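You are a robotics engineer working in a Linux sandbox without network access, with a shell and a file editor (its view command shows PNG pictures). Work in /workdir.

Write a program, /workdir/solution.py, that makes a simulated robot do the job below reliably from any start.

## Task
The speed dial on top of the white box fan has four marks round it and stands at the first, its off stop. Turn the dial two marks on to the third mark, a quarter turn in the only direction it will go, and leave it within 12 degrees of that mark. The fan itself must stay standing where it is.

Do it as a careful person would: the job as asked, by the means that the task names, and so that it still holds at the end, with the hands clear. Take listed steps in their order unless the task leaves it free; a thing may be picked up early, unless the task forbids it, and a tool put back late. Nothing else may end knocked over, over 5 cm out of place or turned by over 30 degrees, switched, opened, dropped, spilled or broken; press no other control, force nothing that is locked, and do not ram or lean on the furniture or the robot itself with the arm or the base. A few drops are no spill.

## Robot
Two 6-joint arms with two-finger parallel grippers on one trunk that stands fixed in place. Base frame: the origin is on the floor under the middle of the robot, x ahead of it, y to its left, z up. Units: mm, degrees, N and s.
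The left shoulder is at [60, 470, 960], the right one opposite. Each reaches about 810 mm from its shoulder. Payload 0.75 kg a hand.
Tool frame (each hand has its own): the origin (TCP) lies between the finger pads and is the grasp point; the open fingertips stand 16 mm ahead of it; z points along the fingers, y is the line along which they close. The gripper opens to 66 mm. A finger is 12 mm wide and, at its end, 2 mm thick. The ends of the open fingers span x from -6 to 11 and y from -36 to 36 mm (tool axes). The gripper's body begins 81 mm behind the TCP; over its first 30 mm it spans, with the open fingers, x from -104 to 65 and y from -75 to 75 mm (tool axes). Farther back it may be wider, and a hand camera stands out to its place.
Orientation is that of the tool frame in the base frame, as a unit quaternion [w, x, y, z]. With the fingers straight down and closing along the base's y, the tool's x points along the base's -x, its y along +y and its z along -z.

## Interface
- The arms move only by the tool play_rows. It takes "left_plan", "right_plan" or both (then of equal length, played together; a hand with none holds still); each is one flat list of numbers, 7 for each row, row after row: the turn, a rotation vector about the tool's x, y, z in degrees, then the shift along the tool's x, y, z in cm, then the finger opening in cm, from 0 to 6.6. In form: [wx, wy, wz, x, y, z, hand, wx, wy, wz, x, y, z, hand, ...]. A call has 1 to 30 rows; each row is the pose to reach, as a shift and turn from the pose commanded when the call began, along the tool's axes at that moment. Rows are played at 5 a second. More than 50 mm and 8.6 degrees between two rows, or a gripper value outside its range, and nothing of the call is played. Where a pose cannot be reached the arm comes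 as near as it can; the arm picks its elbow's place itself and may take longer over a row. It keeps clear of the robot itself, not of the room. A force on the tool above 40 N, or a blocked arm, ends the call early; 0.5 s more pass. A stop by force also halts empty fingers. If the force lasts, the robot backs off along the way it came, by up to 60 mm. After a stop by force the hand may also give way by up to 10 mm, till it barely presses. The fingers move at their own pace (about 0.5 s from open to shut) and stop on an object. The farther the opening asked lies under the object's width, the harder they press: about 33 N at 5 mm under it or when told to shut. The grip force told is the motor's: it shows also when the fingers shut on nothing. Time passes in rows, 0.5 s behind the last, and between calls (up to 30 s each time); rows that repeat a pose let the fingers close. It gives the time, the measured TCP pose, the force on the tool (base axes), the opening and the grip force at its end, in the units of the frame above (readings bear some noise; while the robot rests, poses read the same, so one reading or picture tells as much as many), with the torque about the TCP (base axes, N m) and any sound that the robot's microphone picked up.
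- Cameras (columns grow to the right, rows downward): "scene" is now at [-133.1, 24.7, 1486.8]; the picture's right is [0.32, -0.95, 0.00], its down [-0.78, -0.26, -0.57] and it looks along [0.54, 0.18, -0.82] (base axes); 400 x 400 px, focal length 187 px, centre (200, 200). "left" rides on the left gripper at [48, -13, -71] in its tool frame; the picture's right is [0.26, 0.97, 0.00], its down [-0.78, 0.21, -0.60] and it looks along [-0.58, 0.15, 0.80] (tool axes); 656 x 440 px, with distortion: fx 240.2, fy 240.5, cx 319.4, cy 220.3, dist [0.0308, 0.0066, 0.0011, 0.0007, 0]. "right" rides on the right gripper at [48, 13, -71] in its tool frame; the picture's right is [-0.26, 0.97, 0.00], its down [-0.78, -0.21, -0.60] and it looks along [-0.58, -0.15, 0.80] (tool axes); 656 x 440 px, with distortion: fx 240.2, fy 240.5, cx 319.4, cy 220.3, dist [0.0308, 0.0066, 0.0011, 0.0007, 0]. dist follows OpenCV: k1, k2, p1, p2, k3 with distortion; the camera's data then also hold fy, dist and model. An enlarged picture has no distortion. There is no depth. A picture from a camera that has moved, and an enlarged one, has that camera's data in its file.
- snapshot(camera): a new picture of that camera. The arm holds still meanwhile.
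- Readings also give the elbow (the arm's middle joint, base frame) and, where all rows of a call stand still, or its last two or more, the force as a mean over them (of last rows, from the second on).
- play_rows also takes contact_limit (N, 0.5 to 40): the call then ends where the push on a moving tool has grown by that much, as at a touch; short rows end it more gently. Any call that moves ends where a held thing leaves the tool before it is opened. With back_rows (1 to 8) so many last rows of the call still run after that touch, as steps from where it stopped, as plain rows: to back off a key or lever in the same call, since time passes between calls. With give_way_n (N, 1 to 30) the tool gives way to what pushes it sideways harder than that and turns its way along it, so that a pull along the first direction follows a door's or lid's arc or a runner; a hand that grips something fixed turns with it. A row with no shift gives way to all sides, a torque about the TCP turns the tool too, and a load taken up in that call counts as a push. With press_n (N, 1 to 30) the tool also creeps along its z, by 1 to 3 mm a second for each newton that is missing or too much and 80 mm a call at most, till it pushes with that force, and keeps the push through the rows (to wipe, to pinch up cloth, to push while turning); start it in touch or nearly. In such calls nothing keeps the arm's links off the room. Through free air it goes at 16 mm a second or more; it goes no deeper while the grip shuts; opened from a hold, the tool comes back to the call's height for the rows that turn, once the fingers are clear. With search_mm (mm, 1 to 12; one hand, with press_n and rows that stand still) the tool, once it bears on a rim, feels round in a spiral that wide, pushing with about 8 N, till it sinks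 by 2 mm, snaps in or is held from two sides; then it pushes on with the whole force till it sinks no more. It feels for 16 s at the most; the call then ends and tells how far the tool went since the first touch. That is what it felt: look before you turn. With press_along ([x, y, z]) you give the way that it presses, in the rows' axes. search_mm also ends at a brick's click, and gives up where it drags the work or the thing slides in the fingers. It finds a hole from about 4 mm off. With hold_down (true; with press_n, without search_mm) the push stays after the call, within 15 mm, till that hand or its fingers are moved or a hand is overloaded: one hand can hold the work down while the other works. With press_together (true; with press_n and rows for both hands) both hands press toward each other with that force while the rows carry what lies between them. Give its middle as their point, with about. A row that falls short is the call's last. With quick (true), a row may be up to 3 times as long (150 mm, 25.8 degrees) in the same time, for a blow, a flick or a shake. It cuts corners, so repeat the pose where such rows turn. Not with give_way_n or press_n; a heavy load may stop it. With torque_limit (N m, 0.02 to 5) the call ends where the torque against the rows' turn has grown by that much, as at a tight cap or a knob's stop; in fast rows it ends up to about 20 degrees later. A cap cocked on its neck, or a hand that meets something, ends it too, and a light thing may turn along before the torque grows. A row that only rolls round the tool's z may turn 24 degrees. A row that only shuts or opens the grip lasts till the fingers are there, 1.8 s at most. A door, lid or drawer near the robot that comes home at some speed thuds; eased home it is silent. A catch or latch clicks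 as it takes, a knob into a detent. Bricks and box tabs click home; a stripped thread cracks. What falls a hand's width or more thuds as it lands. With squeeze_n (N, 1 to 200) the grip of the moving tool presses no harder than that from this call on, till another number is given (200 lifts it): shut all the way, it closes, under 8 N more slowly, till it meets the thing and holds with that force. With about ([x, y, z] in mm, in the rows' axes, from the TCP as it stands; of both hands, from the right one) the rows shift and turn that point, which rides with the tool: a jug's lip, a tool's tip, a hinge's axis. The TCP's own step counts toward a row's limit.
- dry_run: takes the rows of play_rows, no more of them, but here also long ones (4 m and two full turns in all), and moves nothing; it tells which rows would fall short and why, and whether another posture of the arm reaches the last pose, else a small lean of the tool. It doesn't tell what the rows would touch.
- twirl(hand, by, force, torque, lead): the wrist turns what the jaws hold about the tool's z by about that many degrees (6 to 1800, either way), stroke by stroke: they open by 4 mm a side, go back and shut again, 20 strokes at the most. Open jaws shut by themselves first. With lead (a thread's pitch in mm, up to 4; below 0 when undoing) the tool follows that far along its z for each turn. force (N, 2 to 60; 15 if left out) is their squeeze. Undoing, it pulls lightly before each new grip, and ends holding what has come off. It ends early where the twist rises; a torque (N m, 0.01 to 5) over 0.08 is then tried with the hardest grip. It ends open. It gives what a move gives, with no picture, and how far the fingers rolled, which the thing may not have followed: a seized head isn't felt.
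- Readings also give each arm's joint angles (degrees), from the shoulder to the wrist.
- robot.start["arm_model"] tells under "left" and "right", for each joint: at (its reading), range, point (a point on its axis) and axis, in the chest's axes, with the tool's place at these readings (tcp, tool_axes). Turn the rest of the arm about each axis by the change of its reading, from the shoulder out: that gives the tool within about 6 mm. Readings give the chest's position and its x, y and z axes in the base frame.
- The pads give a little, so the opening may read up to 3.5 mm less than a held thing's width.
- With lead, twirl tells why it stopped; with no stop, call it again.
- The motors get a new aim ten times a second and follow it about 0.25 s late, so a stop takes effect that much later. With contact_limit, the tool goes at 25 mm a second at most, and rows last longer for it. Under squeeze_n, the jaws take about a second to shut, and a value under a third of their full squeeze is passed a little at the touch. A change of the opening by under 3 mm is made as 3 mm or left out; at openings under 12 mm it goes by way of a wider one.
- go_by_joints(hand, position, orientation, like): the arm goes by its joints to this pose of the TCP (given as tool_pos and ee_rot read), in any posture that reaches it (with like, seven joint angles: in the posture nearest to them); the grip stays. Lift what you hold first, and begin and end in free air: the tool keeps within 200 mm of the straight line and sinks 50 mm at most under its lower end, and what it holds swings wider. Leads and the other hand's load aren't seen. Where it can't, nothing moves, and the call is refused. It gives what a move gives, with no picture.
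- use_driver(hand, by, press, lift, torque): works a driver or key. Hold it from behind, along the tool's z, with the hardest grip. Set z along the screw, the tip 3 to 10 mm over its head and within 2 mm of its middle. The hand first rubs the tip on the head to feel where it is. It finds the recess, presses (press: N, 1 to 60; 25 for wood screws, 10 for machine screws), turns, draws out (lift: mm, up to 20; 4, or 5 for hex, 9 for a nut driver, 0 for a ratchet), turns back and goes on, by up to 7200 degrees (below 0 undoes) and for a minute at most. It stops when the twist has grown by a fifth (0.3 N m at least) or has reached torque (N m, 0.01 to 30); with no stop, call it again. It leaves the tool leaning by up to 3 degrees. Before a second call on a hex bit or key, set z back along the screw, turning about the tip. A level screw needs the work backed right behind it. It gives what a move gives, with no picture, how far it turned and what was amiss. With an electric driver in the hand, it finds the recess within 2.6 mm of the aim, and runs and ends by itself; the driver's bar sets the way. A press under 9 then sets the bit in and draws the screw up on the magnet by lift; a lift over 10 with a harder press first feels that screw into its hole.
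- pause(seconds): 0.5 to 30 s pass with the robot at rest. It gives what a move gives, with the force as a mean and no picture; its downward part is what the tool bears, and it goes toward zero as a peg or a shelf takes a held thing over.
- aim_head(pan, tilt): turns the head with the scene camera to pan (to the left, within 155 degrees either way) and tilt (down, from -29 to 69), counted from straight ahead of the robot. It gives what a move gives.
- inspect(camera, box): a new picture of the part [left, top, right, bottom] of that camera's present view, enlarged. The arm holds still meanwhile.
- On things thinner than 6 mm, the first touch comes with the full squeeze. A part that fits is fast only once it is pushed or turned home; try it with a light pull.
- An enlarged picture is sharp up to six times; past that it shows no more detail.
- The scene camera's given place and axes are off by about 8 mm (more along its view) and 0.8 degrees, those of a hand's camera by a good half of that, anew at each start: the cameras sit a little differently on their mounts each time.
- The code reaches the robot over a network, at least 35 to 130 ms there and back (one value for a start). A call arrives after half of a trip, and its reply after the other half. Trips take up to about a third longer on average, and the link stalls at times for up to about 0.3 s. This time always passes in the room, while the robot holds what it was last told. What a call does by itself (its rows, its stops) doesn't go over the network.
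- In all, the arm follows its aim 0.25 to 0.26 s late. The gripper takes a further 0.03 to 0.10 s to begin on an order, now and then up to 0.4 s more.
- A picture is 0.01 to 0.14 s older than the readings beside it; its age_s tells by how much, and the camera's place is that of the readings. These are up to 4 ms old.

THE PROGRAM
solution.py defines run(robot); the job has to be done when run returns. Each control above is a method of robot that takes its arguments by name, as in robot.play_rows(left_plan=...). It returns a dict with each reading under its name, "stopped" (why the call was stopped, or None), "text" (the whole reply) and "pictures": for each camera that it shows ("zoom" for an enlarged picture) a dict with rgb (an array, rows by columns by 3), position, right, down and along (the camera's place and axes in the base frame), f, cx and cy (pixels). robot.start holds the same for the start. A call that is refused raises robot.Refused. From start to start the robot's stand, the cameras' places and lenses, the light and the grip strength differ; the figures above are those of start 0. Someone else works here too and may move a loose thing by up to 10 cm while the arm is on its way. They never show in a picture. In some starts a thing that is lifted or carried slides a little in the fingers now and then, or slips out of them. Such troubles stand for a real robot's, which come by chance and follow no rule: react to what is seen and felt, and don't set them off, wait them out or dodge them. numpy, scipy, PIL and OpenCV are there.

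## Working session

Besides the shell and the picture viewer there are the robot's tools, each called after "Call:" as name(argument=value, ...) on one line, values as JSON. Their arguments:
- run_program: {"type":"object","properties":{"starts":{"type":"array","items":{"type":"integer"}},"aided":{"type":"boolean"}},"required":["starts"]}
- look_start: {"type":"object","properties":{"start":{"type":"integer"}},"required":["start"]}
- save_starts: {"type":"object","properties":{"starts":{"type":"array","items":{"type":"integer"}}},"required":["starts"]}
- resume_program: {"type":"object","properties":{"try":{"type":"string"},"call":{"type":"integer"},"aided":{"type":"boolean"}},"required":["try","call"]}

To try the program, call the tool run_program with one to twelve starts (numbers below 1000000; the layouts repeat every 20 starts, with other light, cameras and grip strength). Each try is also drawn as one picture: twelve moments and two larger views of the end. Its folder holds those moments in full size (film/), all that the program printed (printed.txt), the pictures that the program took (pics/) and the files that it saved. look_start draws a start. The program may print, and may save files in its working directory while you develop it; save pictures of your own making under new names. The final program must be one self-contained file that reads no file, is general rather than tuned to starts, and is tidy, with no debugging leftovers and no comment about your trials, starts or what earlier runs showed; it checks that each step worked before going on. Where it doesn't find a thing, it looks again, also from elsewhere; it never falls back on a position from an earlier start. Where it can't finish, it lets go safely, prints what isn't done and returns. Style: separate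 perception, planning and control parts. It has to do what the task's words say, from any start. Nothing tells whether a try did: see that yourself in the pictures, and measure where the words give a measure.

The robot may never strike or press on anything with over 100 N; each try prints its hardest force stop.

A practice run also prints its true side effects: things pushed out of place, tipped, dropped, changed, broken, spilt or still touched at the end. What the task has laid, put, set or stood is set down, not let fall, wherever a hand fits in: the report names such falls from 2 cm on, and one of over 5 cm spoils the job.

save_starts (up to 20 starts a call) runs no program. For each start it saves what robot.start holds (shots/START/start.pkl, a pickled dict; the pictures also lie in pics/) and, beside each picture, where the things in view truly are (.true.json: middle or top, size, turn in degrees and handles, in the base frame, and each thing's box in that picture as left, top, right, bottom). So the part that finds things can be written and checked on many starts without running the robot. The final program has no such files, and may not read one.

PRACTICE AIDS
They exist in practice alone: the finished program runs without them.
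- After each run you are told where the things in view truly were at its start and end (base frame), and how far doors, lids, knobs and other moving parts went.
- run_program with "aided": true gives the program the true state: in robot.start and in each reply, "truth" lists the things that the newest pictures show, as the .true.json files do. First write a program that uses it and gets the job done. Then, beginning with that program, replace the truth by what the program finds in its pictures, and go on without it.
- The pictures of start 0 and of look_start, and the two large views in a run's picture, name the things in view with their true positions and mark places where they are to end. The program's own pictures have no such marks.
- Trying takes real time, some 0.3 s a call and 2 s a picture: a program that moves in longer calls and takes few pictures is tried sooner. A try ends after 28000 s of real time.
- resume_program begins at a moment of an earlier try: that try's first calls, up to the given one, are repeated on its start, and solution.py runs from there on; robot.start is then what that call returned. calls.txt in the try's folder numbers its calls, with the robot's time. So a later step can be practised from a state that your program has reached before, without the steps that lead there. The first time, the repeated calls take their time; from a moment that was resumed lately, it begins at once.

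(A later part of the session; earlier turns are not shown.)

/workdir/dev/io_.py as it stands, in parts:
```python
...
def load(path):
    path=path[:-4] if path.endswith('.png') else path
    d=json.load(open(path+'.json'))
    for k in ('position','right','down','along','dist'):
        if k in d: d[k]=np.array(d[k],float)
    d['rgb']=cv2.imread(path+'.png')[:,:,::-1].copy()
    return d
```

Call:
run_program(starts=[1,2,3,4,5,6,7,8,9,10,11,12], aided=true)

```text
start 1: the program ran to its end; ended at 19 s after 18 calls; force stops 0; side effects: none; picture: runs/003_start1/film.png
truly, at the start (base frame, mm): fan speed dial middle [515.0, 16.0, 848.0], turned to 0.0 degrees (shut 0.0, open 135.0)
truly, at the end (base frame, mm): fan speed dial middle [515.0, 16.0, 848.0], turned to 0.0 degrees (shut 0.0, open 135.0); fan rotor middle [638.0, -70.0, 574.0], turned to 0.0 degrees (shut 0.0, open 360.0); box fan middle [630.0, -80.0, 588.0], turned 140.0 degrees
truly, parts that move: fan speed dial turns from 0 (shut) to 135 (open) degrees: 0 at the start, 0 to 0 on the way, 0 at the end; fan rotor turns from 0 (shut) to 360 (open) degrees: 0 at the start, 0 to 0 on the way, 0 at the end
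go [ 330.  300. 1100.] err [ 1.6 -2.2 -3.8] [0.1 0.6 0.1] F [11.3, -8.3, 8.4] T [0.29, 0.24, 0.01] w 66.1 J [32.2, -6.6, 0.0, 90.6, 0.3, 96.5, 32.3] None []
go [ 330. -300. 1100.] err [ 2.1  1.  -3.9] [-0.3  0.5 -0.2] F [12.3, 7.9, 5.2] T [0.08, -0.31, -0.06] w 66.1 J [32.1, -6.5, 0.0, 90.6, 0.1, 96.6, 32.3] None []
go [ 406.3  174.2 1073.2] err [-1.   3.   0.7] [ 0.1  0.3 -0. ] F [-12.1, 10.6, -6.7] T [0.21, 0.28, -0.06] w 66.1 J [38.9, 12.5, 0.0, 71.6, 3.2, 86.9, 63.7] None []
go [482.5  48.4 986.3] err [-1.2  3.9  1.7] [0.1 0.5 0.2] F [-16.3, 16.4, -4.2] T [0.21, 0.32, -0.04] w 66.1 J [44.7, 37.5, 0.0, 49.4, 0.3, 74.4, 94.5] None []
["left joints allow a turn about the tool's z of: [270.0, -80.0]"]
go [502.1  28.9 905.9] err [-0.9  2.4  1. ] [0.1 0.5 0.2] F [-17.4, 19.1, -1.5] T [0.13, 0.23, -0.03] w 66.1 J [44.8, 46.8, 0.0, 48.1, 0.3, 66.5, 94.6] None []
["left joints allow a turn about the tool's z of: [270.0, -80.0]"]
go [502.1  28.9 905.9] err [-0.8  2.   1. ] [0.1 0.3 0.3] F [-14.5, 15.8, -0.7] T [0.16, 0.24, -0.04] w 26.0 J [44.8, 46.9, 0.0, 48.0, 0.3, 66.5, 94.6] None []
["left joints allow a turn about the tool's z of: [270.0, -80.0]"]
go [502.1  28.9 905.9] err [0.7 0.6 1.6] [-0.2  0.2  0.6] F [-15.8, 16.6, -2.9] T [-0.26, -0.21, 0.02] w 26.0 J [44.8, 47.2, 0.0, 47.3, 0.1, 66.5, 51.9] None []
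["left joints allow a turn about the tool's z of: [220.0, -120.0]"]
go [502.1  28.9 905.9] err [0.  0.6 1. ] [0.1 0.2 0.4] F [-6.7, 8.0, 0.7] T [0.24, 0.12, 0.03] w 26.0 J [44.9, 47.3, 0.0, 47.3, -0.1, 66.7, 5.6] None []
["left joints allow a turn about the tool's z of: [180.0, -170.0]"]

start 2: the program ran to its end; ended at 20 s after 18 calls; force stops 0; side effects: none; picture: runs/003_start2/film.png
truly, at the start (base frame, mm): fan speed dial middle [565.0, 66.0, 848.0], turned to 0.0 degrees (shut 0.0, open 135.0)
truly, at the end (base frame, mm): fan speed dial middle [565.0, 66.0, 848.0], turned to 0.0 degrees (shut 0.0, open 135.0); fan rotor middle [688.0, -20.0, 574.0], turned to 0.0 degrees (shut 0.0, open 360.0); box fan middle [680.0, -30.0, 588.0], turned 140.0 degrees
truly, parts that move: fan speed dial turns from 0 (shut) to 135 (open) degrees: 0 at the start, 0 to 0 on the way, 0 at the end; fan rotor turns from 0 (shut) to 360 (open) degrees: 0 at the start, 0 to 0 on the way, 0 at the end
go [ 330.  300. 1100.] err [ 1.4 -2.9 -4.3] [0.2 0.6 0. ] F [10.5, -8.6, 3.3] T [-0.29, -0.33, 0.03] w 66.0 J [32.4, -6.4, 0.0, 90.6, 0.2, 96.5, 32.4] None []
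go [ 330. -300. 1100.] err [ 1.8  3.5 -3.3] [ 0.2  0.5 -0.2] F [10.1, 8.4, 5.8] T [0.08, -0.32, -0.08] w 66.0 J [32.3, -6.6, 0.0, 90.5, 0.4, 96.3, 32.5] None []
go [ 429.6  197.3 1073.2] err [-1.1  3.5  1.8] [ 0.1  0.2 -0.1] F [-13.2, 9.1, -6.8] T [0.34, 0.31, -0.06] w 66.0 J [34.9, 13.2, 0.0, 70.4, 2.9, 87.3, 59.7] None []
go [529.2  94.7 986.3] err [-3.   2.9 -0.1] [0.2 0.4 0. ] F [-16.2, 14.2, -3.1] T [0.2, 0.39, -0.04] w 66.0 J [38.6, 38.6, 0.0, 47.9, 0.1, 75.0, 88.6] None []
["left joints allow a turn about the tool's z of: [260.0, -80.0]"]
go [550.8  77.4 905.9] err [-1.7  0.9  1.6] [0.2 0.4 0. ] F [-14.9, 13.4, -0.1] T [0.25, 0.41, -0.01] w 66.0 J [38.7, 48.4, 0.0, 45.0, 0.1, 68.1, 88.6] None []
["left joints allow a turn about the tool's z of: [260.0, -80.0]"]
go [550.8  77.4 905.9] err [ 0.3 -0.3  1.8] [ 0.  -0.1 -0. ] F [6.6, -5.7, 4.6] T [0.22, 0.42, -0.04] w 26.0 J [38.7, 48.4, 0.0, 45.1, 0.0, 67.4, 88.6] None []
["left joints allow a turn about the tool's z of: [260.0, -80.0]"]
go [550.8  77.4 905.9] err [ 0.5 -1.1  0.7] [ 0.  -0.   0.1] F [-6.8, 5.4, -0.5] T [-0.25, -0.26, 0.04] w 26.0 J [38.7, 48.8, 0.0, 44.5, -0.1, 67.7, 45.4] None []
["left joints allow a turn about the tool's z of: [220.0, -130.0]"]
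go [550.8  77.4 905.9] err [-0.1 -0.3 -1. ] [0.2 0.1 0.3] F [-15.6, 12.7, -2.7] T [-0.36, -0.28, 0.02] w 26.0 J [38.7, 48.9, 0.0, 44.5, -0.2, 67.9, -1.1] None []
["left joints allow a turn about the tool's z of: [170.0, -170.0]"]

start 3: the program ran to its end; ended at 20 s after 18 calls; force stops 0; side effects: none; picture: runs/003_start3/film.png
truly, at the start (base frame, mm): fan speed dial middle [515.0, 116.0, 848.0], turned to 0.0 degrees (shut 0.0, open 135.0)
truly, at the end (base frame, mm): fan speed dial middle [515.0, 116.0, 848.0], turned to 0.0 degrees (shut 0.0, open 135.0); fan rotor middle [638.0, 30.0, 574.0], turned to 0.0 degrees (shut 0.0, open 360.0); box fan middle [630.0, 20.0, 588.0], turned 140.0 degrees
truly, parts that move: fan speed dial turns from 0 (shut) to 135 (open) degrees: 0 at the start, 0 to 0 on the way, 0 at the end; fan rotor turns from 0 (shut) to 360 (open) degrees: 0 at the start, 0 to 0 on the way, 0 at the end
go [ 330.  300. 1100.] err [ 1.2 -2.1 -5. ] [0.3 0.9 0.1] F [13.6, -9.7, 8.7] T [0.33, 0.28, 0.08] w 65.9 J [32.3, -6.3, 0.0, 90.5, 0.2, 96.7, 32.4] None []
go [ 330. -300. 1100.] err [ 1.7  0.7 -4.7] [-0.2  1.1  0.2] F [12.4, 9.4, 7.6] T [-0.23, 0.14, -0.06] w 65.9 J [31.9, -6.3, 0.0, 90.5, 0.5, 96.9, 31.7] None []
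go [ 422.5  208.  1077. ] err [-0.7  1.6  2.2] [-0.3 -0.2  0.1] F [-17.2, 12.8, -11.7] T [-0.27, -0.36, -0.02] w 65.9 J [35.7, 17.9, 0.0, 62.1, 0.2, 99.6, 60.7] None []
go [515. 116. 994.] err [-17.5  20.1  17.8] [-0.2  0.3 -4.8] F [-13.3, 10.6, -3.8] T [-0.18, -0.32, -0.01] w 65.9 J [37.2, 51.5, 0.0, 16.8, 0.4, 111.8, 82.5] None []
['left hand out of reach, approached as far as the arm can: row 5 (row 5: the arm is stretched; short by 5.0 mm and 1.0 degrees)', "left joints allow a turn about the tool's z of: [250.0, -90.0]"]
go [515. 116. 909.] err [-18.9  19.6  -3.9] [ 1.1  2.  -4.7] F [28.0, -19.4, 1.6] T [0.26, 0.33, -0.01] w 65.9 J [37.4, 46.3, 0.0, 47.4, 0.4, 88.5, 82.6] None []
["left joints allow a turn about the tool's z of: [250.0, -90.0]"]
go [515. 116. 909.] err [-19.1  19.6  -3.4] [ 1.   2.  -4.7] F [26.2, -19.7, 0.6] T [0.22, 0.32, -0.02] w 26.0 J [37.4, 46.2, 0.0, 47.5, 0.4, 88.5, 82.6] None []
["left joints allow a turn about the tool's z of: [250.0, -90.0]"]
go [515. 116. 909.] err [-19.2  19.3  -2.9] [ 1.   1.9 -4.3] F [3.4, -2.8, -5.3] T [-0.06, -0.04, 0.03] w 26.0 J [37.4, 46.1, 0.0, 47.7, 0.4, 88.3, 38.0] None []
["left joints allow a turn about the tool's z of: [210.0, -130.0]"]
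go [515. 116. 909.] err [-19.3  19.   -2.9] [ 0.8  1.8 -4.6] F [20.2, -15.1, 0.2] T [0.18, 0.35, 0.03] w 26.0 J [37.4, 46.0, 0.0, 47.9, 0.4, 88.1, -7.2] None []
["left joints allow a turn about the tool's z of: [160.0, -180.0]"]

start 4: the program ran to its end; ended at 19 s after 18 calls; force stops 0; side effects: none; picture: runs/003_start4/film.png
truly, at the start (base frame, mm): fan speed dial middle [515.0, 16.0, 848.0], turned to 0.0 degrees (shut 0.0, open 135.0)
truly, at the end (base frame, mm): fan speed dial middle [515.0, 16.0, 848.0], turned to 0.0 degrees (shut 0.0, open 135.0); fan rotor middle [638.0, -70.0, 574.0], turned to 0.0 degrees (shut 0.0, open 360.0); box fan middle [630.0, -80.0, 588.0], turned 140.0 degrees
truly, parts that move: fan speed dial turns from 0 (shut) to 135 (open) degrees: 0 at the start, 0 to 0 on the way, 0 at the end; fan rotor turns from 0 (shut) to 360 (open) degrees: 0 at the start, 0 to 0 on the way, 0 at the end
go [ 330.  300. 1100.] err [ 1.8 -3.  -2. ] [0.  0.2 0.2] F [12.0, -9.0, 6.7] T [-0.09, -0.36, 0.04] w 66.0 J [32.4, -6.6, 0.0, 90.3, 0.1, 96.5, 32.6] None []
go [ 330. -300. 1100.] err [ 2.4  3.7 -3.9] [0.  0.5 0.2] F [13.5, 10.0, 6.7] T [0.12, -0.44, -0.04] w 66.0 J [32.3, -6.3, 0.0, 90.3, 0.4, 96.4, 32.1] None []
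go [ 406.3  174.2 1073.2] err [-2.9  5.   2.6] [ 0.1  0.3 -0.1] F [-14.2, 12.5, -8.5] T [0.3, 0.19, 0.0] w 66.0 J [38.8, 12.0, 0.0, 72.0, 3.3, 87.1, 63.5] None []
go [482.5  48.4 986.3] err [-0.9  3.9  1.9] [-0.2  0.4 -0.1] F [-18.8, 20.6, -6.9] T [-0.01, 0.12, -0.03] w 66.0 J [44.6, 37.3, 0.0, 49.9, 0.5, 73.9, 94.2] None []
["left joints allow a turn about the tool's z of: [270.0, -80.0]"]
go [502.1  28.9 905.9] err [-2.1  3.5  4.3] [-0.4  0.  -0.1] F [-6.1, 6.6, 2.5] T [0.23, 0.32, -0.02] w 66.0 J [44.7, 45.6, 0.0, 49.9, 0.5, 65.3, 94.3] None []
["left joints allow a turn about the tool's z of: [270.0, -80.0]"]
go [502.1  28.9 905.9] err [-1.8  3.8  2.3] [-0.1 -0.2 -0.1] F [-5.0, 6.0, 2.5] T [0.21, 0.32, -0.03] w 26.0 J [44.8, 45.8, 0.0, 49.8, 0.1, 65.2, 94.4] None []
["left joints allow a turn about the tool's z of: [270.0, -80.0]"]
go [502.1  28.9 905.9] err [-0.5  0.6  2.8] [-0.   0.2  0.1] F [-16.3, 17.5, -2.3] T [-0.27, -0.1, 0.04] w 26.0 J [44.8, 47.0, 0.0, 47.4, 0.3, 66.7, 51.4] None []
["left joints allow a turn about the tool's z of: [220.0, -120.0]"]
go [502.1  28.9 905.9] err [ 0.1 -0.4  2.1] [-0.3  0.   0.2] F [-5.1, 5.0, 1.6] T [0.03, -0.06, 0.04] w 26.0 J [44.9, 47.2, 0.0, 47.3, 0.2, 66.5, 5.3] None []
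["left joints allow a turn about the tool's z of: [180.0, -170.0]"]

start 5: the program ran to its end; ended at 20 s after 18 calls; force stops 0; side effects: none; picture: runs/003_start5/film.png
truly, at the start (base frame, mm): fan speed dial middle [565.0, 66.0, 848.0], turned to 0.0 degrees (shut 0.0, open 135.0)
truly, at the end (base frame, mm): fan speed dial middle [565.0, 66.0, 848.0], turned to 0.0 degrees (shut 0.0, open 135.0); fan rotor middle [688.0, -20.0, 574.0], turned to 0.0 degrees (shut 0.0, open 360.0); box fan middle [680.0, -30.0, 588.0], turned 140.0 degrees
truly, parts that move: fan speed dial turns from 0 (shut) to 135 (open) degrees: 0 at the start, 0 to 0 on the way, 0 at the end; fan rotor turns from 0 (shut) to 360 (open) degrees: 0 at the start, 0 to 0 on the way, 0 at the end
go [ 330.  300. 1100.] err [ 2.4 -2.3 -3.9] [0.2 1.  0.1] F [12.9, -10.1, 6.7] T [0.12, 0.02, 0.07] w 66.0 J [32.1, -6.1, 0.0, 90.2, 0.4, 96.9, 32.2] None []
go [ 330. -300. 1100.] err [ 2.5  0.9 -2.8] [0.3 0.3 0. ] F [12.8, 9.1, 7.2] T [0.04, -0.35, -0.03] w 66.0 J [31.8, -6.7, 0.0, 90.5, 0.5, 96.4, 31.9] None []
go [ 429.6  197.3 1073.2] err [-1.5  3.5  1.4] [-0.2  0.4 -0.1] F [-14.6, 10.6, -8.1] T [0.28, 0.23, -0.02] w 66.0 J [34.8, 13.1, 0.0, 70.7, 3.2, 87.1, 59.7] None []
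go [529.2  94.7 986.3] err [-1.5  1.1  1.7] [-0.2  0.4  0. ] F [-20.7, 17.0, -6.6] T [0.15, 0.34, -0.03] w 66.0 J [38.5, 39.1, 0.0, 46.6, 0.5, 75.5, 88.6] None []
["left joints allow a turn about the tool's z of: [260.0, -80.0]"]
go [550.8  77.4 905.9] err [-2.   1.6  2.5] [-0.1  0.5  0.1] F [-22.6, 18.8, -2.7] T [0.17, 0.3, -0.03] w 66.0 J [38.5, 47.9, 0.0, 45.8, 0.5, 67.6, 88.6] None []
["left joints allow a turn about the tool's z of: [260.0, -80.0]"]
go [550.8  77.4 905.9] err [-1.1  0.5  2.7] [-0.3  0.4  0.1] F [-22.8, 17.8, -2.1] T [0.03, -0.08, 0.0] w 26.0 J [38.5, 48.1, 0.0, 45.4, 0.6, 67.6, 88.6] None []
["left joints allow a turn about the tool's z of: [260.0, -80.0]"]
go [550.8  77.4 905.9] err [-0.4 -0.4  2.2] [-0.4  0.4  0. ] F [-21.5, 16.7, -2.9] T [-0.17, -0.28, 0.04] w 26.0 J [38.5, 48.5, 0.0, 44.8, 0.6, 67.8, 45.1] None []
["left joints allow a turn about the tool's z of: [220.0, -130.0]"]
go [550.8  77.4 905.9] err [-0.1 -0.6  2. ] [-0.4  0.3  0.1] F [-17.5, 14.7, -2.3] T [-0.2, -0.17, 0.07] w 26.0 J [38.6, 48.6, 0.0, 44.7, 0.6, 67.8, -1.4] None []
["left joints allow a turn about the tool's z of: [170.0, -170.0]"]

start 6: the program ran to its end; ended at 19 s after 18 calls; force stops 0; side effects: none; picture: runs/003_start6/film.png
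truly, at the start (base frame, mm): fan speed dial middle [515.0, 116.0, 848.0], turned to 0.0 degrees (shut 0.0, open 135.0)
truly, at the end (base frame, mm): fan speed dial middle [515.0, 116.0, 848.0], turned to 0.0 degrees (shut 0.0, open 135.0); fan rotor middle [638.0, 30.0, 574.0], turned to 0.0 degrees (shut 0.0, open 360.0); box fan middle [630.0, 20.0, 588.0], turned 140.0 degrees
truly, parts that move: fan speed dial turns from 0 (shut) to 135 (open) degrees: 0 at the start, 0 to 0 on the way, 0 at the end; fan rotor turns from 0 (shut) to 360 (open) degrees: 0 at the start, 0 to 0 on the way, 0 at the end
go [ 330.  300. 1100.] err [ 2.3 -2.1 -3.2] [0.3 0.9 0.1] F [12.2, -9.2, 8.7] T [0.27, 0.33, 0.0] w 65.9 J [32.2, -6.2, 0.0, 90.1, 0.2, 97.1, 32.2] None []
go [ 330. -300. 1100.] err [ 1.5  1.5 -2.7] [-0.1  0.3 -0.1] F [12.0, 9.2, 5.0] T [0.12, -0.45, -0.05] w 65.9 J [32.2, -6.7, 0.0, 90.5, 0.1, 96.6, 32.3] None []
go [ 422.5  208.  1077. ] err [0.1 1.6 1.8] [-0.3 -0.2 -0. ] F [-16.4, 12.1, -10.0] T [-0.19, -0.35, -0.04] w 65.9 J [35.6, 18.1, 0.0, 62.0, 0.2, 99.7, 60.5] None []
go [515. 116. 994.] err [-16.6  17.4  16.6] [-0.4 -0.  -4.7] F [-7.4, 6.4, -0.6] T [-0.13, -0.31, 0.02] w 65.9 J [37.4, 52.9, 0.0, 14.1, 0.3, 112.7, 82.8] None []
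['left hand out of reach, approached as far as the arm can: row 5 (row 5: the arm is stretched; short by 3.0 mm and 0.0 degrees)', "left joints allow a turn about the tool's z of: [250.0, -90.0]"]
go [515. 116. 909.] err [-17.8  18.6  -4. ] [ 0.9  1.8 -4.6] F [26.5, -19.9, 0.7] T [0.27, 0.3, 0.02] w 65.9 J [37.4, 46.6, 0.0, 46.9, 0.3, 88.6, 82.8] None []
["left joints allow a turn about the tool's z of: [250.0, -90.0]"]
go [515. 116. 909.] err [-17.9  18.5  -3.6] [ 0.9  1.8 -4.6] F [18.7, -14.9, -0.1] T [0.31, 0.26, -0.01] w 25.9 J [37.4, 46.6, 0.0, 46.9, 0.3, 88.6, 82.8] None []
["left joints allow a turn about the tool's z of: [250.0, -90.0]"]
go [515. 116. 909.] err [-18.5  17.4  -3. ] [ 0.7  1.5 -4. ] F [22.3, -17.4, 1.4] T [0.23, 0.3, 0.03] w 25.9 J [37.5, 46.2, 0.0, 47.4, 0.3, 88.2, 38.5] None []
["left joints allow a turn about the tool's z of: [210.0, -130.0]"]
go [515. 116. 909.] err [-18.6  18.   -0.3] [ 1.   1.6 -3.9] F [-6.9, 5.3, -7.4] T [-0.29, -0.24, 0.05] w 25.9 J [37.5, 46.2, 0.0, 47.0, 0.2, 88.8, -6.5] None []
["left joints allow a turn about the tool's z of: [160.0, -180.0]"]

start 7: the program crashed; ended at 5 s after 4 calls; force stops 0; side effects: none; picture: runs/003_start7/film.png
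truly, at the start (base frame, mm): 
truly, at the end (base frame, mm): fan speed dial middle [515.0, 16.0, 848.0], turned to 0.0 degrees (shut 0.0, open 135.0)
truly, parts that move: fan speed dial turns from 0 (shut) to 135 (open) degrees: 0 at the start, 0 to 0 on the way, 0 at the end
go [ 330.  300. 1100.] err [ 1.9 -2.2 -4.2] [0.3 0.9 0.1] F [13.1, -9.6, 9.7] T [0.22, 0.43, 0.01] w 65.9 J [32.2, -6.2, 0.0, 90.3, 0.2, 96.9, 32.3] None []
go [ 330. -300. 1100.] err [ 3.6  2.6 -3.4] [ 0.2  0.3 -0.1] F [12.5, 9.5, 5.9] T [0.18, -0.41, -0.03] w 65.9 J [32.0, -6.3, 0.0, 90.3, 0.4, 96.3, 32.2] None []
Traceback (most recent call last):
  File "solution.py", line 37, in run
    D=np.array([t for t in o['truth'] if 'dial' in t['name']][0]['pivot'])
               ~~~~~~~~~~~~~~~~~~~~~~~~~~~~~~~~~~~~~~~~~~~~~~^^^
IndexError: list index out of range

start 8: the program ran to its end; ended at 19 s after 18 calls; force stops 0; side effects: none; picture: runs/003_start8/film.png
truly, at the start (base frame, mm): fan speed dial middle [565.0, 66.0, 848.0], turned to 0.0 degrees (shut 0.0, open 135.0)
truly, at the end (base frame, mm): fan speed dial middle [565.0, 66.0, 848.0], turned to 0.0 degrees (shut 0.0, open 135.0); fan rotor middle [688.0, -20.0, 574.0], turned to 0.0 degrees (shut 0.0, open 360.0); box fan middle [680.0, -30.0, 588.0], turned 140.0 degrees
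truly, parts that move: fan speed dial turns from 0 (shut) to 135 (open) degrees: 0 at the start, 0 to 0 on the way, 0 at the end; fan rotor turns from 0 (shut) to 360 (open) degrees: 0 at the start, 0 to 0 on the way, 0 at the end
go [ 330.  300. 1100.] err [ 2.  -2.7 -4.3] [0.2 0.8 0. ] F [12.1, -8.3, 7.0] T [0.27, 0.24, 0.02] w 66.0 J [32.2, -6.2, 0.0, 90.3, 0.3, 96.8, 32.3] None []
go [ 330. -300. 1100.] err [ 2.3  2.3 -2.5] [0.3 0.3 0.1] F [11.5, 8.9, 6.8] T [0.15, -0.41, -0.04] w 66.0 J [32.1, -6.6, 0.0, 90.4, 0.4, 96.4, 31.9] None []
go [ 429.6  197.3 1073.2] err [-2.1  3.8  1.4] [-0.2  0.2  0.2] F [-12.8, 10.4, -6.8] T [0.26, 0.2, -0.06] w 66.0 J [34.9, 12.9, 0.0, 70.9, 2.9, 87.0, 60.0] None []
go [529.2  94.7 986.3] err [-0.4  3.6  1.9] [-0.1  0.3 -0.1] F [-18.7, 15.5, -5.2] T [0.17, 0.32, -0.06] w 66.0 J [38.3, 38.8, 0.0, 47.3, 0.5, 75.0, 88.3] None []
["left joints allow a turn about the tool's z of: [260.0, -80.0]"]
go [550.8  77.4 905.9] err [0.  1.1 2.1] [-0.1  0.3 -0.1] F [-19.1, 15.9, -1.4] T [0.19, 0.36, -0.02] w 66.0 J [38.5, 48.3, 0.0, 45.2, 0.5, 67.6, 88.4] None []
["left joints allow a turn about the tool's z of: [260.0, -80.0]"]
go [550.8  77.4 905.9] err [1.  0.5 2.3] [-0.1  0.2  0.1] F [-18.4, 15.2, -2.1] T [-0.3, -0.19, -0.01] w 26.0 J [38.5, 48.7, 0.0, 44.4, 0.3, 68.0, 88.5] None []
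["left joints allow a turn about the tool's z of: [260.0, -80.0]"]
go [550.8  77.4 905.9] err [0.6 0.  0.2] [-0.1  0.1  0.1] F [-11.4, 9.0, -1.7] T [-0.16, -0.31, 0.04] w 26.0 J [38.6, 48.7, 0.0, 44.7, 0.2, 67.6, 45.2] None []
["left joints allow a turn about the tool's z of: [220.0, -130.0]"]
go [550.8  77.4 905.9] err [-0.2 -0.4  1.1] [-0.2  0.5 -0.1] F [-11.7, 8.8, 0.1] T [0.03, -0.07, 0.01] w 26.0 J [38.6, 48.8, 0.0, 44.5, 0.5, 68.1, -1.6] None []
["left joints allow a turn about the tool's z of: [170.0, -170.0]"]

start 9: the program ran to its end; ended at 19 s after 18 calls; force stops 0; side effects: none; picture: runs/003_start9/film.png
truly, at the start (base frame, mm): fan speed dial middle [515.0, 116.0, 848.0], turned to 0.0 degrees (shut 0.0, open 135.0)
truly, at the end (base frame, mm): fan speed dial middle [515.0, 116.0, 848.0], turned to 0.0 degrees (shut 0.0, open 135.0); fan rotor middle [638.0, 30.0, 574.0], turned to 0.0 degrees (shut 0.0, open 360.0); box fan middle [630.0, 20.0, 588.0], turned 140.0 degrees
truly, parts that move: fan speed dial turns from 0 (shut) to 135 (open) degrees: 0 at the start, 0 to 0 on the way, 0 at the end; fan rotor turns from 0 (shut) to 360 (open) degrees: 0 at the start, 0 to 0 on the way, 0 at the end
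go [ 330.  300. 1100.] err [ 2.6 -2.6 -4.3] [0.3 0.7 0.1] F [12.8, -9.4, 7.4] T [-0.01, 0.03, 0.0] w 66.0 J [32.3, -6.1, 0.0, 90.3, 0.1, 96.7, 32.3] None []
go [ 330. -300. 1100.] err [ 3.5  1.5 -3.1] [0.  0.5 0.1] F [11.7, 8.1, 5.2] T [0.14, -0.35, -0.02] w 66.0 J [31.9, -6.3, 0.0, 90.2, 0.3, 96.5, 31.8] None []
go [ 422.5  208.  1077. ] err [-1.4  2.   1.1] [-0.3 -0.2 -0. ] F [-17.2, 12.4, -11.4] T [-0.18, -0.25, -0.02] w 66.0 J [35.7, 17.7, 0.0, 62.6, 0.2, 99.4, 60.6] None []
go [515. 116. 994.] err [-17.1  19.1  19.3] [-0.4 -0.4 -5. ] F [-16.0, 12.7, -6.2] T [-0.09, -0.24, 0.01] w 66.0 J [37.3, 50.2, 0.0, 19.0, 0.2, 110.2, 82.5] None []
['left hand out of reach, approached as far as the arm can: row 5 (row 5: the arm is stretched; short by 4.0 mm and 1.0 degrees)', "left joints allow a turn about the tool's z of: [250.0, -90.0]"]
go [515. 116. 909.] err [-16.1  17.6  -0.1] [ 0.6  1.1 -4.9] F [25.3, -18.9, 1.2] T [0.11, 0.16, -0.03] w 66.0 J [37.4, 46.2, 0.0, 46.8, 0.2, 88.2, 82.5] None []
["left joints allow a turn about the tool's z of: [250.0, -90.0]"]
go [515. 116. 909.] err [-18.   19.    0.4] [ 0.9  1.6 -4.9] F [-1.6, 2.9, -5.6] T [-0.16, -0.17, -0.02] w 26.1 J [37.4, 46.1, 0.0, 47.0, 0.2, 88.7, 82.5] None []
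["left joints allow a turn about the tool's z of: [250.0, -90.0]"]
go [515. 116. 909.] err [-17.8  17.9   1.5] [ 0.9  1.3 -4.4] F [14.9, -12.0, 1.6] T [0.03, 0.15, 0.04] w 26.1 J [37.5, 46.0, 0.0, 46.9, 0.1, 88.7, 38.0] None []
["left joints allow a turn about the tool's z of: [210.0, -130.0]"]
go [515. 116. 909.] err [-18.   17.9   1.8] [ 0.8  1.3 -4.6] F [15.7, -11.1, 0.4] T [0.05, 0.14, 0.04] w 26.1 J [37.5, 46.0, 0.0, 46.9, 0.1, 88.7, -7.0] None []
["left joints allow a turn about the tool's z of: [160.0, -180.0]"]

start 10: the program ran to its end; ended at 20 s after 18 calls; force stops 0; side effects: none; picture: runs/003_start10/film.png
truly, at the start (base frame, mm): fan speed dial middle [515.0, 16.0, 848.0], turned to 0.0 degrees (shut 0.0, open 135.0)
truly, at the end (base frame, mm): fan speed dial middle [515.0, 16.0, 848.0], turned to 0.0 degrees (shut 0.0, open 135.0); fan rotor middle [638.0, -70.0, 574.0], turned to 0.0 degrees (shut 0.0, open 360.0); box fan middle [630.0, -80.0, 588.0], turned 140.0 degrees
truly, parts that move: fan speed dial turns from 0 (shut) to 135 (open) degrees: 0 at the start, 0 to 0 on the way, 0 at the end; fan rotor turns from 0 (shut) to 360 (open) degrees: 0 at the start, 0 to 0 on the way, 0 at the end
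go [ 330.  300. 1100.] err [ 2.9 -1.1 -3.5] [0.  0.3 0.3] F [10.7, -8.5, 4.1] T [-0.08, -0.34, 0.07] w 65.9 J [31.9, -6.5, 0.0, 90.5, 0.3, 96.3, 32.2] None []
go [ 330. -300. 1100.] err [ 3.1  3.  -3.4] [0.  0.6 0. ] F [11.5, 8.7, 5.6] T [0.11, -0.42, -0.02] w 65.9 J [32.1, -6.2, 0.0, 90.2, 0.4, 96.6, 32.1] None []
go [ 406.3  174.2 1073.2] err [-1.6  4.   1.9] [ 0.   0.1 -0.3] F [-12.1, 11.8, -7.4] T [0.33, 0.19, -0.05] w 65.9 J [38.9, 12.3, 0.0, 71.7, 3.2, 87.1, 63.4] None []
go [482.5  48.4 986.3] err [-1.7  2.2  2.5] [0.1 0.6 0.2] F [-14.5, 16.0, -4.6] T [0.25, 0.32, -0.02] w 65.9 J [44.8, 37.9, 0.0, 48.8, 0.3, 74.8, 94.7] None []
["left joints allow a turn about the tool's z of: [270.0, -80.0]"]
go [502.1  28.9 905.9] err [-0.8  2.1  2.7] [0.1 0.6 0.3] F [-17.6, 17.7, -1.1] T [0.23, 0.34, 0.01] w 65.9 J [44.8, 46.9, 0.0, 47.5, 0.3, 67.0, 94.7] None []
["left joints allow a turn about the tool's z of: [270.0, -80.0]"]
go [502.1  28.9 905.9] err [0.1 1.1 1.7] [ 0.  -0.1  0.3] F [1.1, -0.3, 2.6] T [0.13, 0.26, -0.05] w 25.9 J [44.9, 46.9, 0.0, 47.8, 0.0, 66.3, 94.8] None []
["left joints allow a turn about the tool's z of: [270.0, -80.0]"]
go [502.1  28.9 905.9] err [-1.  -0.3  2. ] [-0.1  0.2  0.1] F [-17.5, 16.8, -2.9] T [-0.34, -0.19, 0.04] w 25.9 J [44.9, 47.0, 0.0, 47.7, 0.3, 66.4, 51.6] None []
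["left joints allow a turn about the tool's z of: [220.0, -120.0]"]
go [502.1  28.9 905.9] err [-0.1 -0.5  2. ] [-0.2  0.3  0.2] F [-5.8, 4.8, 0.3] T [-0.12, -0.08, 0.01] w 25.9 J [44.9, 47.3, 0.0, 47.0, 0.2, 66.8, 5.4] None []
["left joints allow a turn about the tool's z of: [180.0, -170.0]"]

start 11: the program ran to its end; ended at 19 s after 18 calls; force stops 0; side effects: none; picture: runs/003_start11/film.png
truly, at the start (base frame, mm): fan speed dial middle [565.0, 66.0, 848.0], turned to 0.0 degrees (shut 0.0, open 135.0)
truly, at the end (base frame, mm): fan speed dial middle [565.0, 66.0, 848.0], turned to 0.0 degrees (shut 0.0, open 135.0); fan rotor middle [688.0, -20.0, 574.0], turned to 0.0 degrees (shut 0.0, open 360.0); box fan middle [680.0, -30.0, 588.0], turned 140.0 degrees
truly, parts that move: fan speed dial turns from 0 (shut) to 135 (open) degrees: 0 at the start, 0 to 0 on the way, 0 at the end; fan rotor turns from 0 (shut) to 360 (open) degrees: 0 at the start, 0 to 0 on the way, 0 at the end
go [ 330.  300. 1100.] err [ 3.6 -2.6 -5.7] [0.1 0.6 0.1] F [11.1, -7.9, 3.4] T [-0.2, -0.26, 0.04] w 66.0 J [32.1, -6.2, 0.0, 90.6, 0.3, 96.1, 32.2] None []
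go [ 330. -300. 1100.] err [ 2.7  2.1 -3.2] [0.  0.3 0.1] F [12.6, 8.6, 6.7] T [0.06, -0.32, -0.01] w 66.0 J [32.1, -6.5, 0.0, 90.4, 0.2, 96.4, 32.0] None []
go [ 429.6  197.3 1073.2] err [-0.9  3.2  2.8] [ 0.1 -0.  -0. ] F [-5.6, 5.8, -1.8] T [0.32, 0.25, -0.03] w 66.0 J [35.0, 13.1, 0.0, 70.3, 2.7, 87.2, 59.8] None []
go [529.2  94.7 986.3] err [ 1.2 -0.4  4.7] [-0.2  0.1  0.1] F [-17.3, 16.0, -5.3] T [-0.21, -0.06, -0.04] w 66.0 J [38.5, 39.9, 0.0, 44.8, 0.3, 76.2, 88.6] None []
["left joints allow a turn about the tool's z of: [260.0, -80.0]"]
go [550.8  77.4 905.9] err [-1.3  0.7  4.6] [0.  0.2 0. ] F [-20.3, 16.1, -0.5] T [0.11, 0.37, 0.0] w 66.0 J [38.6, 48.1, 0.0, 45.0, 0.2, 68.1, 88.7] None []
["left joints allow a turn about the tool's z of: [260.0, -80.0]"]
go [550.8  77.4 905.9] err [-0.6 -0.1  4.5] [-0.1  0.1  0.1] F [-11.4, 8.2, 0.8] T [0.3, 0.18, -0.02] w 26.0 J [38.6, 48.3, 0.0, 44.6, 0.2, 68.1, 88.7] None []
["left joints allow a turn about the tool's z of: [260.0, -80.0]"]
go [550.8  77.4 905.9] err [ 0.4 -0.5  3.9] [-0.1 -0.   0.4] F [-11.7, 9.4, -0.3] T [-0.06, 0.01, 0.05] w 26.0 J [38.7, 48.5, 0.0, 44.5, 0.1, 68.0, 45.6] None []
["left joints allow a turn about the tool's z of: [220.0, -130.0]"]
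go [550.8  77.4 905.9] err [-0.3 -0.1 -1.1] [-0.1  0.4  0.6] F [1.6, -1.6, 1.5] T [-0.08, 0.06, 0.06] w 26.0 J [38.7, 48.7, 0.0, 45.1, 0.1, 67.5, -0.8] None []
["left joints allow a turn about the tool's z of: [170.0, -170.0]"]

start 12: the program ran to its end; ended at 18 s after 18 calls; force stops 0; side effects: none; picture: runs/003_start12/film.png
truly, at the start (base frame, mm): fan speed dial middle [515.0, 116.0, 848.0], turned to 0.0 degrees (shut 0.0, open 135.0)
truly, at the end (base frame, mm): fan speed dial middle [515.0, 116.0, 848.0], turned to 0.0 degrees (shut 0.0, open 135.0); fan rotor middle [638.0, 30.0, 574.0], turned to 0.0 degrees (shut 0.0, open 360.0); box fan middle [630.0, 20.0, 588.0], turned 140.0 degrees
truly, parts that move: fan speed dial turns from 0 (shut) to 135 (open) degrees: 0 at the start, 0 to 0 on the way, 0 at the end; fan rotor turns from 0 (shut) to 360 (open) degrees: 0 at the start, 0 to 0 on the way, 0 at the end
go [ 330.  300. 1100.] err [ 2.  -2.9 -4.2] [0.5 0.7 0.2] F [11.5, -9.7, 8.2] T [0.25, 0.39, 0.02] w 66.1 J [32.4, -6.2, 0.0, 90.3, 0.0, 96.8, 32.6] None []
go [ 330. -300. 1100.] err [ 2.8 -0.1 -3.1] [ 0.1  0.7 -0.1] F [13.2, 9.5, 7.5] T [-0.07, -0.1, -0.08] w 66.1 J [31.6, -6.6, 0.0, 90.5, 0.5, 96.6, 31.7] None []
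go [ 422.5  208.  1077. ] err [-0.2  1.3  2.6] [-0.2 -0.3 -0. ] F [-15.6, 11.9, -10.9] T [-0.2, -0.4, -0.05] w 66.1 J [35.7, 18.1, 0.0, 61.8, 0.0, 99.8, 60.6] None []
go [515. 116. 994.] err [-17.4  18.8  19.4] [-0.3 -0.4 -4.7] F [-12.6, 10.3, -4.2] T [-0.18, -0.21, 0.01] w 66.1 J [37.4, 51.5, 0.0, 16.3, 0.0, 111.7, 82.8] None []
['left hand out of reach, approached as far as the arm can: row 5 (row 5: the arm is stretched; short by 4.0 mm and 1.0 degrees)', "left joints allow a turn about the tool's z of: [250.0, -90.0]"]
go [515. 116. 909.] err [-18.1  18.9  -2.9] [ 1.2  1.6 -4.6] F [25.6, -19.1, 1.0] T [0.29, 0.3, -0.03] w 66.1 J [37.5, 46.2, 0.0, 47.4, 0.0, 88.3, 82.8] None []
["left joints allow a turn about the tool's z of: [250.0, -90.0]"]
go [515. 116. 909.] err [-18.4  18.9  -2.6] [ 1.1  1.5 -4.6] F [24.4, -18.4, 1.0] T [0.28, 0.33, -0.02] w 25.9 J [37.5, 46.0, 0.0, 47.7, 0.0, 88.1, 82.8] None []
["left joints allow a turn about the tool's z of: [250.0, -90.0]"]
go [515. 116. 909.] err [-19.1  18.3  -0.1] [ 1.   1.4 -4.5] F [-6.4, 5.4, -6.7] T [-0.3, -0.36, 0.04] w 25.9 J [37.6, 45.9, 0.0, 47.5, 0.1, 88.4, 38.0] None []
["left joints allow a turn about the tool's z of: [210.0, -130.0]"]
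go [515. 116. 909.] err [-18.9  18.    0.3] [ 0.9  1.2 -4.6] F [-4.7, 2.2, -5.6] T [-0.34, -0.32, 0.03] w 25.9 J [37.6, 45.8, 0.0, 47.4, 0.0, 88.4, -7.0] None []
["left joints allow a turn about the tool's z of: [160.0, -180.0]"]
```

```bash
cd /workdir; ls runs/003_start1 runs/003_start1/pics; cat > dev/v1.py <<'E'
import pickle,cv2,numpy as np,sys
S=[1,2,3,4,5,6,8,9,10,11,12]
L={s:pickle.load(open(f'runs/003_start{s}/log.pkl','rb')) for s in S}
print([e['tag'] for e in L[1]])
def mont(ims,cols,name,sc=1):
    ims=list(ims)
    while len(ims)%cols: ims.append(ims[0]*0)
    M=np.vstack([np.hstack(ims[i:i+cols]) for i in range(0,len(ims),cols)])
    cv2.imwrite(name,cv2.resize(M,None,fx=sc,fy=sc,interpolation=cv2.INTER_AREA)[:,:,::-1])
mont([L[s][1]['pic']['rgb'] for s in S],4,'dev/m0.png')
mont([[e for e in L[s] if e['tag']=='zoom45_50_2.6'][0]['pic']['rgb'] for s in S],3,'dev/m1.png',0.8)
mont([e['pic']['rgb'][:436] for e in L[1][2:]],3,'dev/m2.png',0.8)
E
python3 dev/v1.py
```

```text
runs/003_start1:
calls.txt
film
film.png
log.pkl
pics
printed.txt
solution.py

runs/003_start1/pics:
000_left.json
000_left.png
000_right.json
000_right.png
000_scene.json
000_scene.png
004_scene.json
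004_scene.png
005_zoom.json
005_zoom.png
008_left.json
008_left.png
009_zoom.json
009_zoom.png
012_zoom.json
012_zoom.png
014_left.json
014_left.png
015_zoom.json
015_zoom.png
017_zoom.json
017_zoom.png
020_zoom.json
020_zoom.png
['scene', 'scenezoom', 'full130_50_6.6', 'zoom130_50_6.6', 'zoom45_50_6.6', 'full45_50_2.6', 'zoom45_50_2.6', 'zoom45_5_2.6', 'zoom45_-40_2.6']
```

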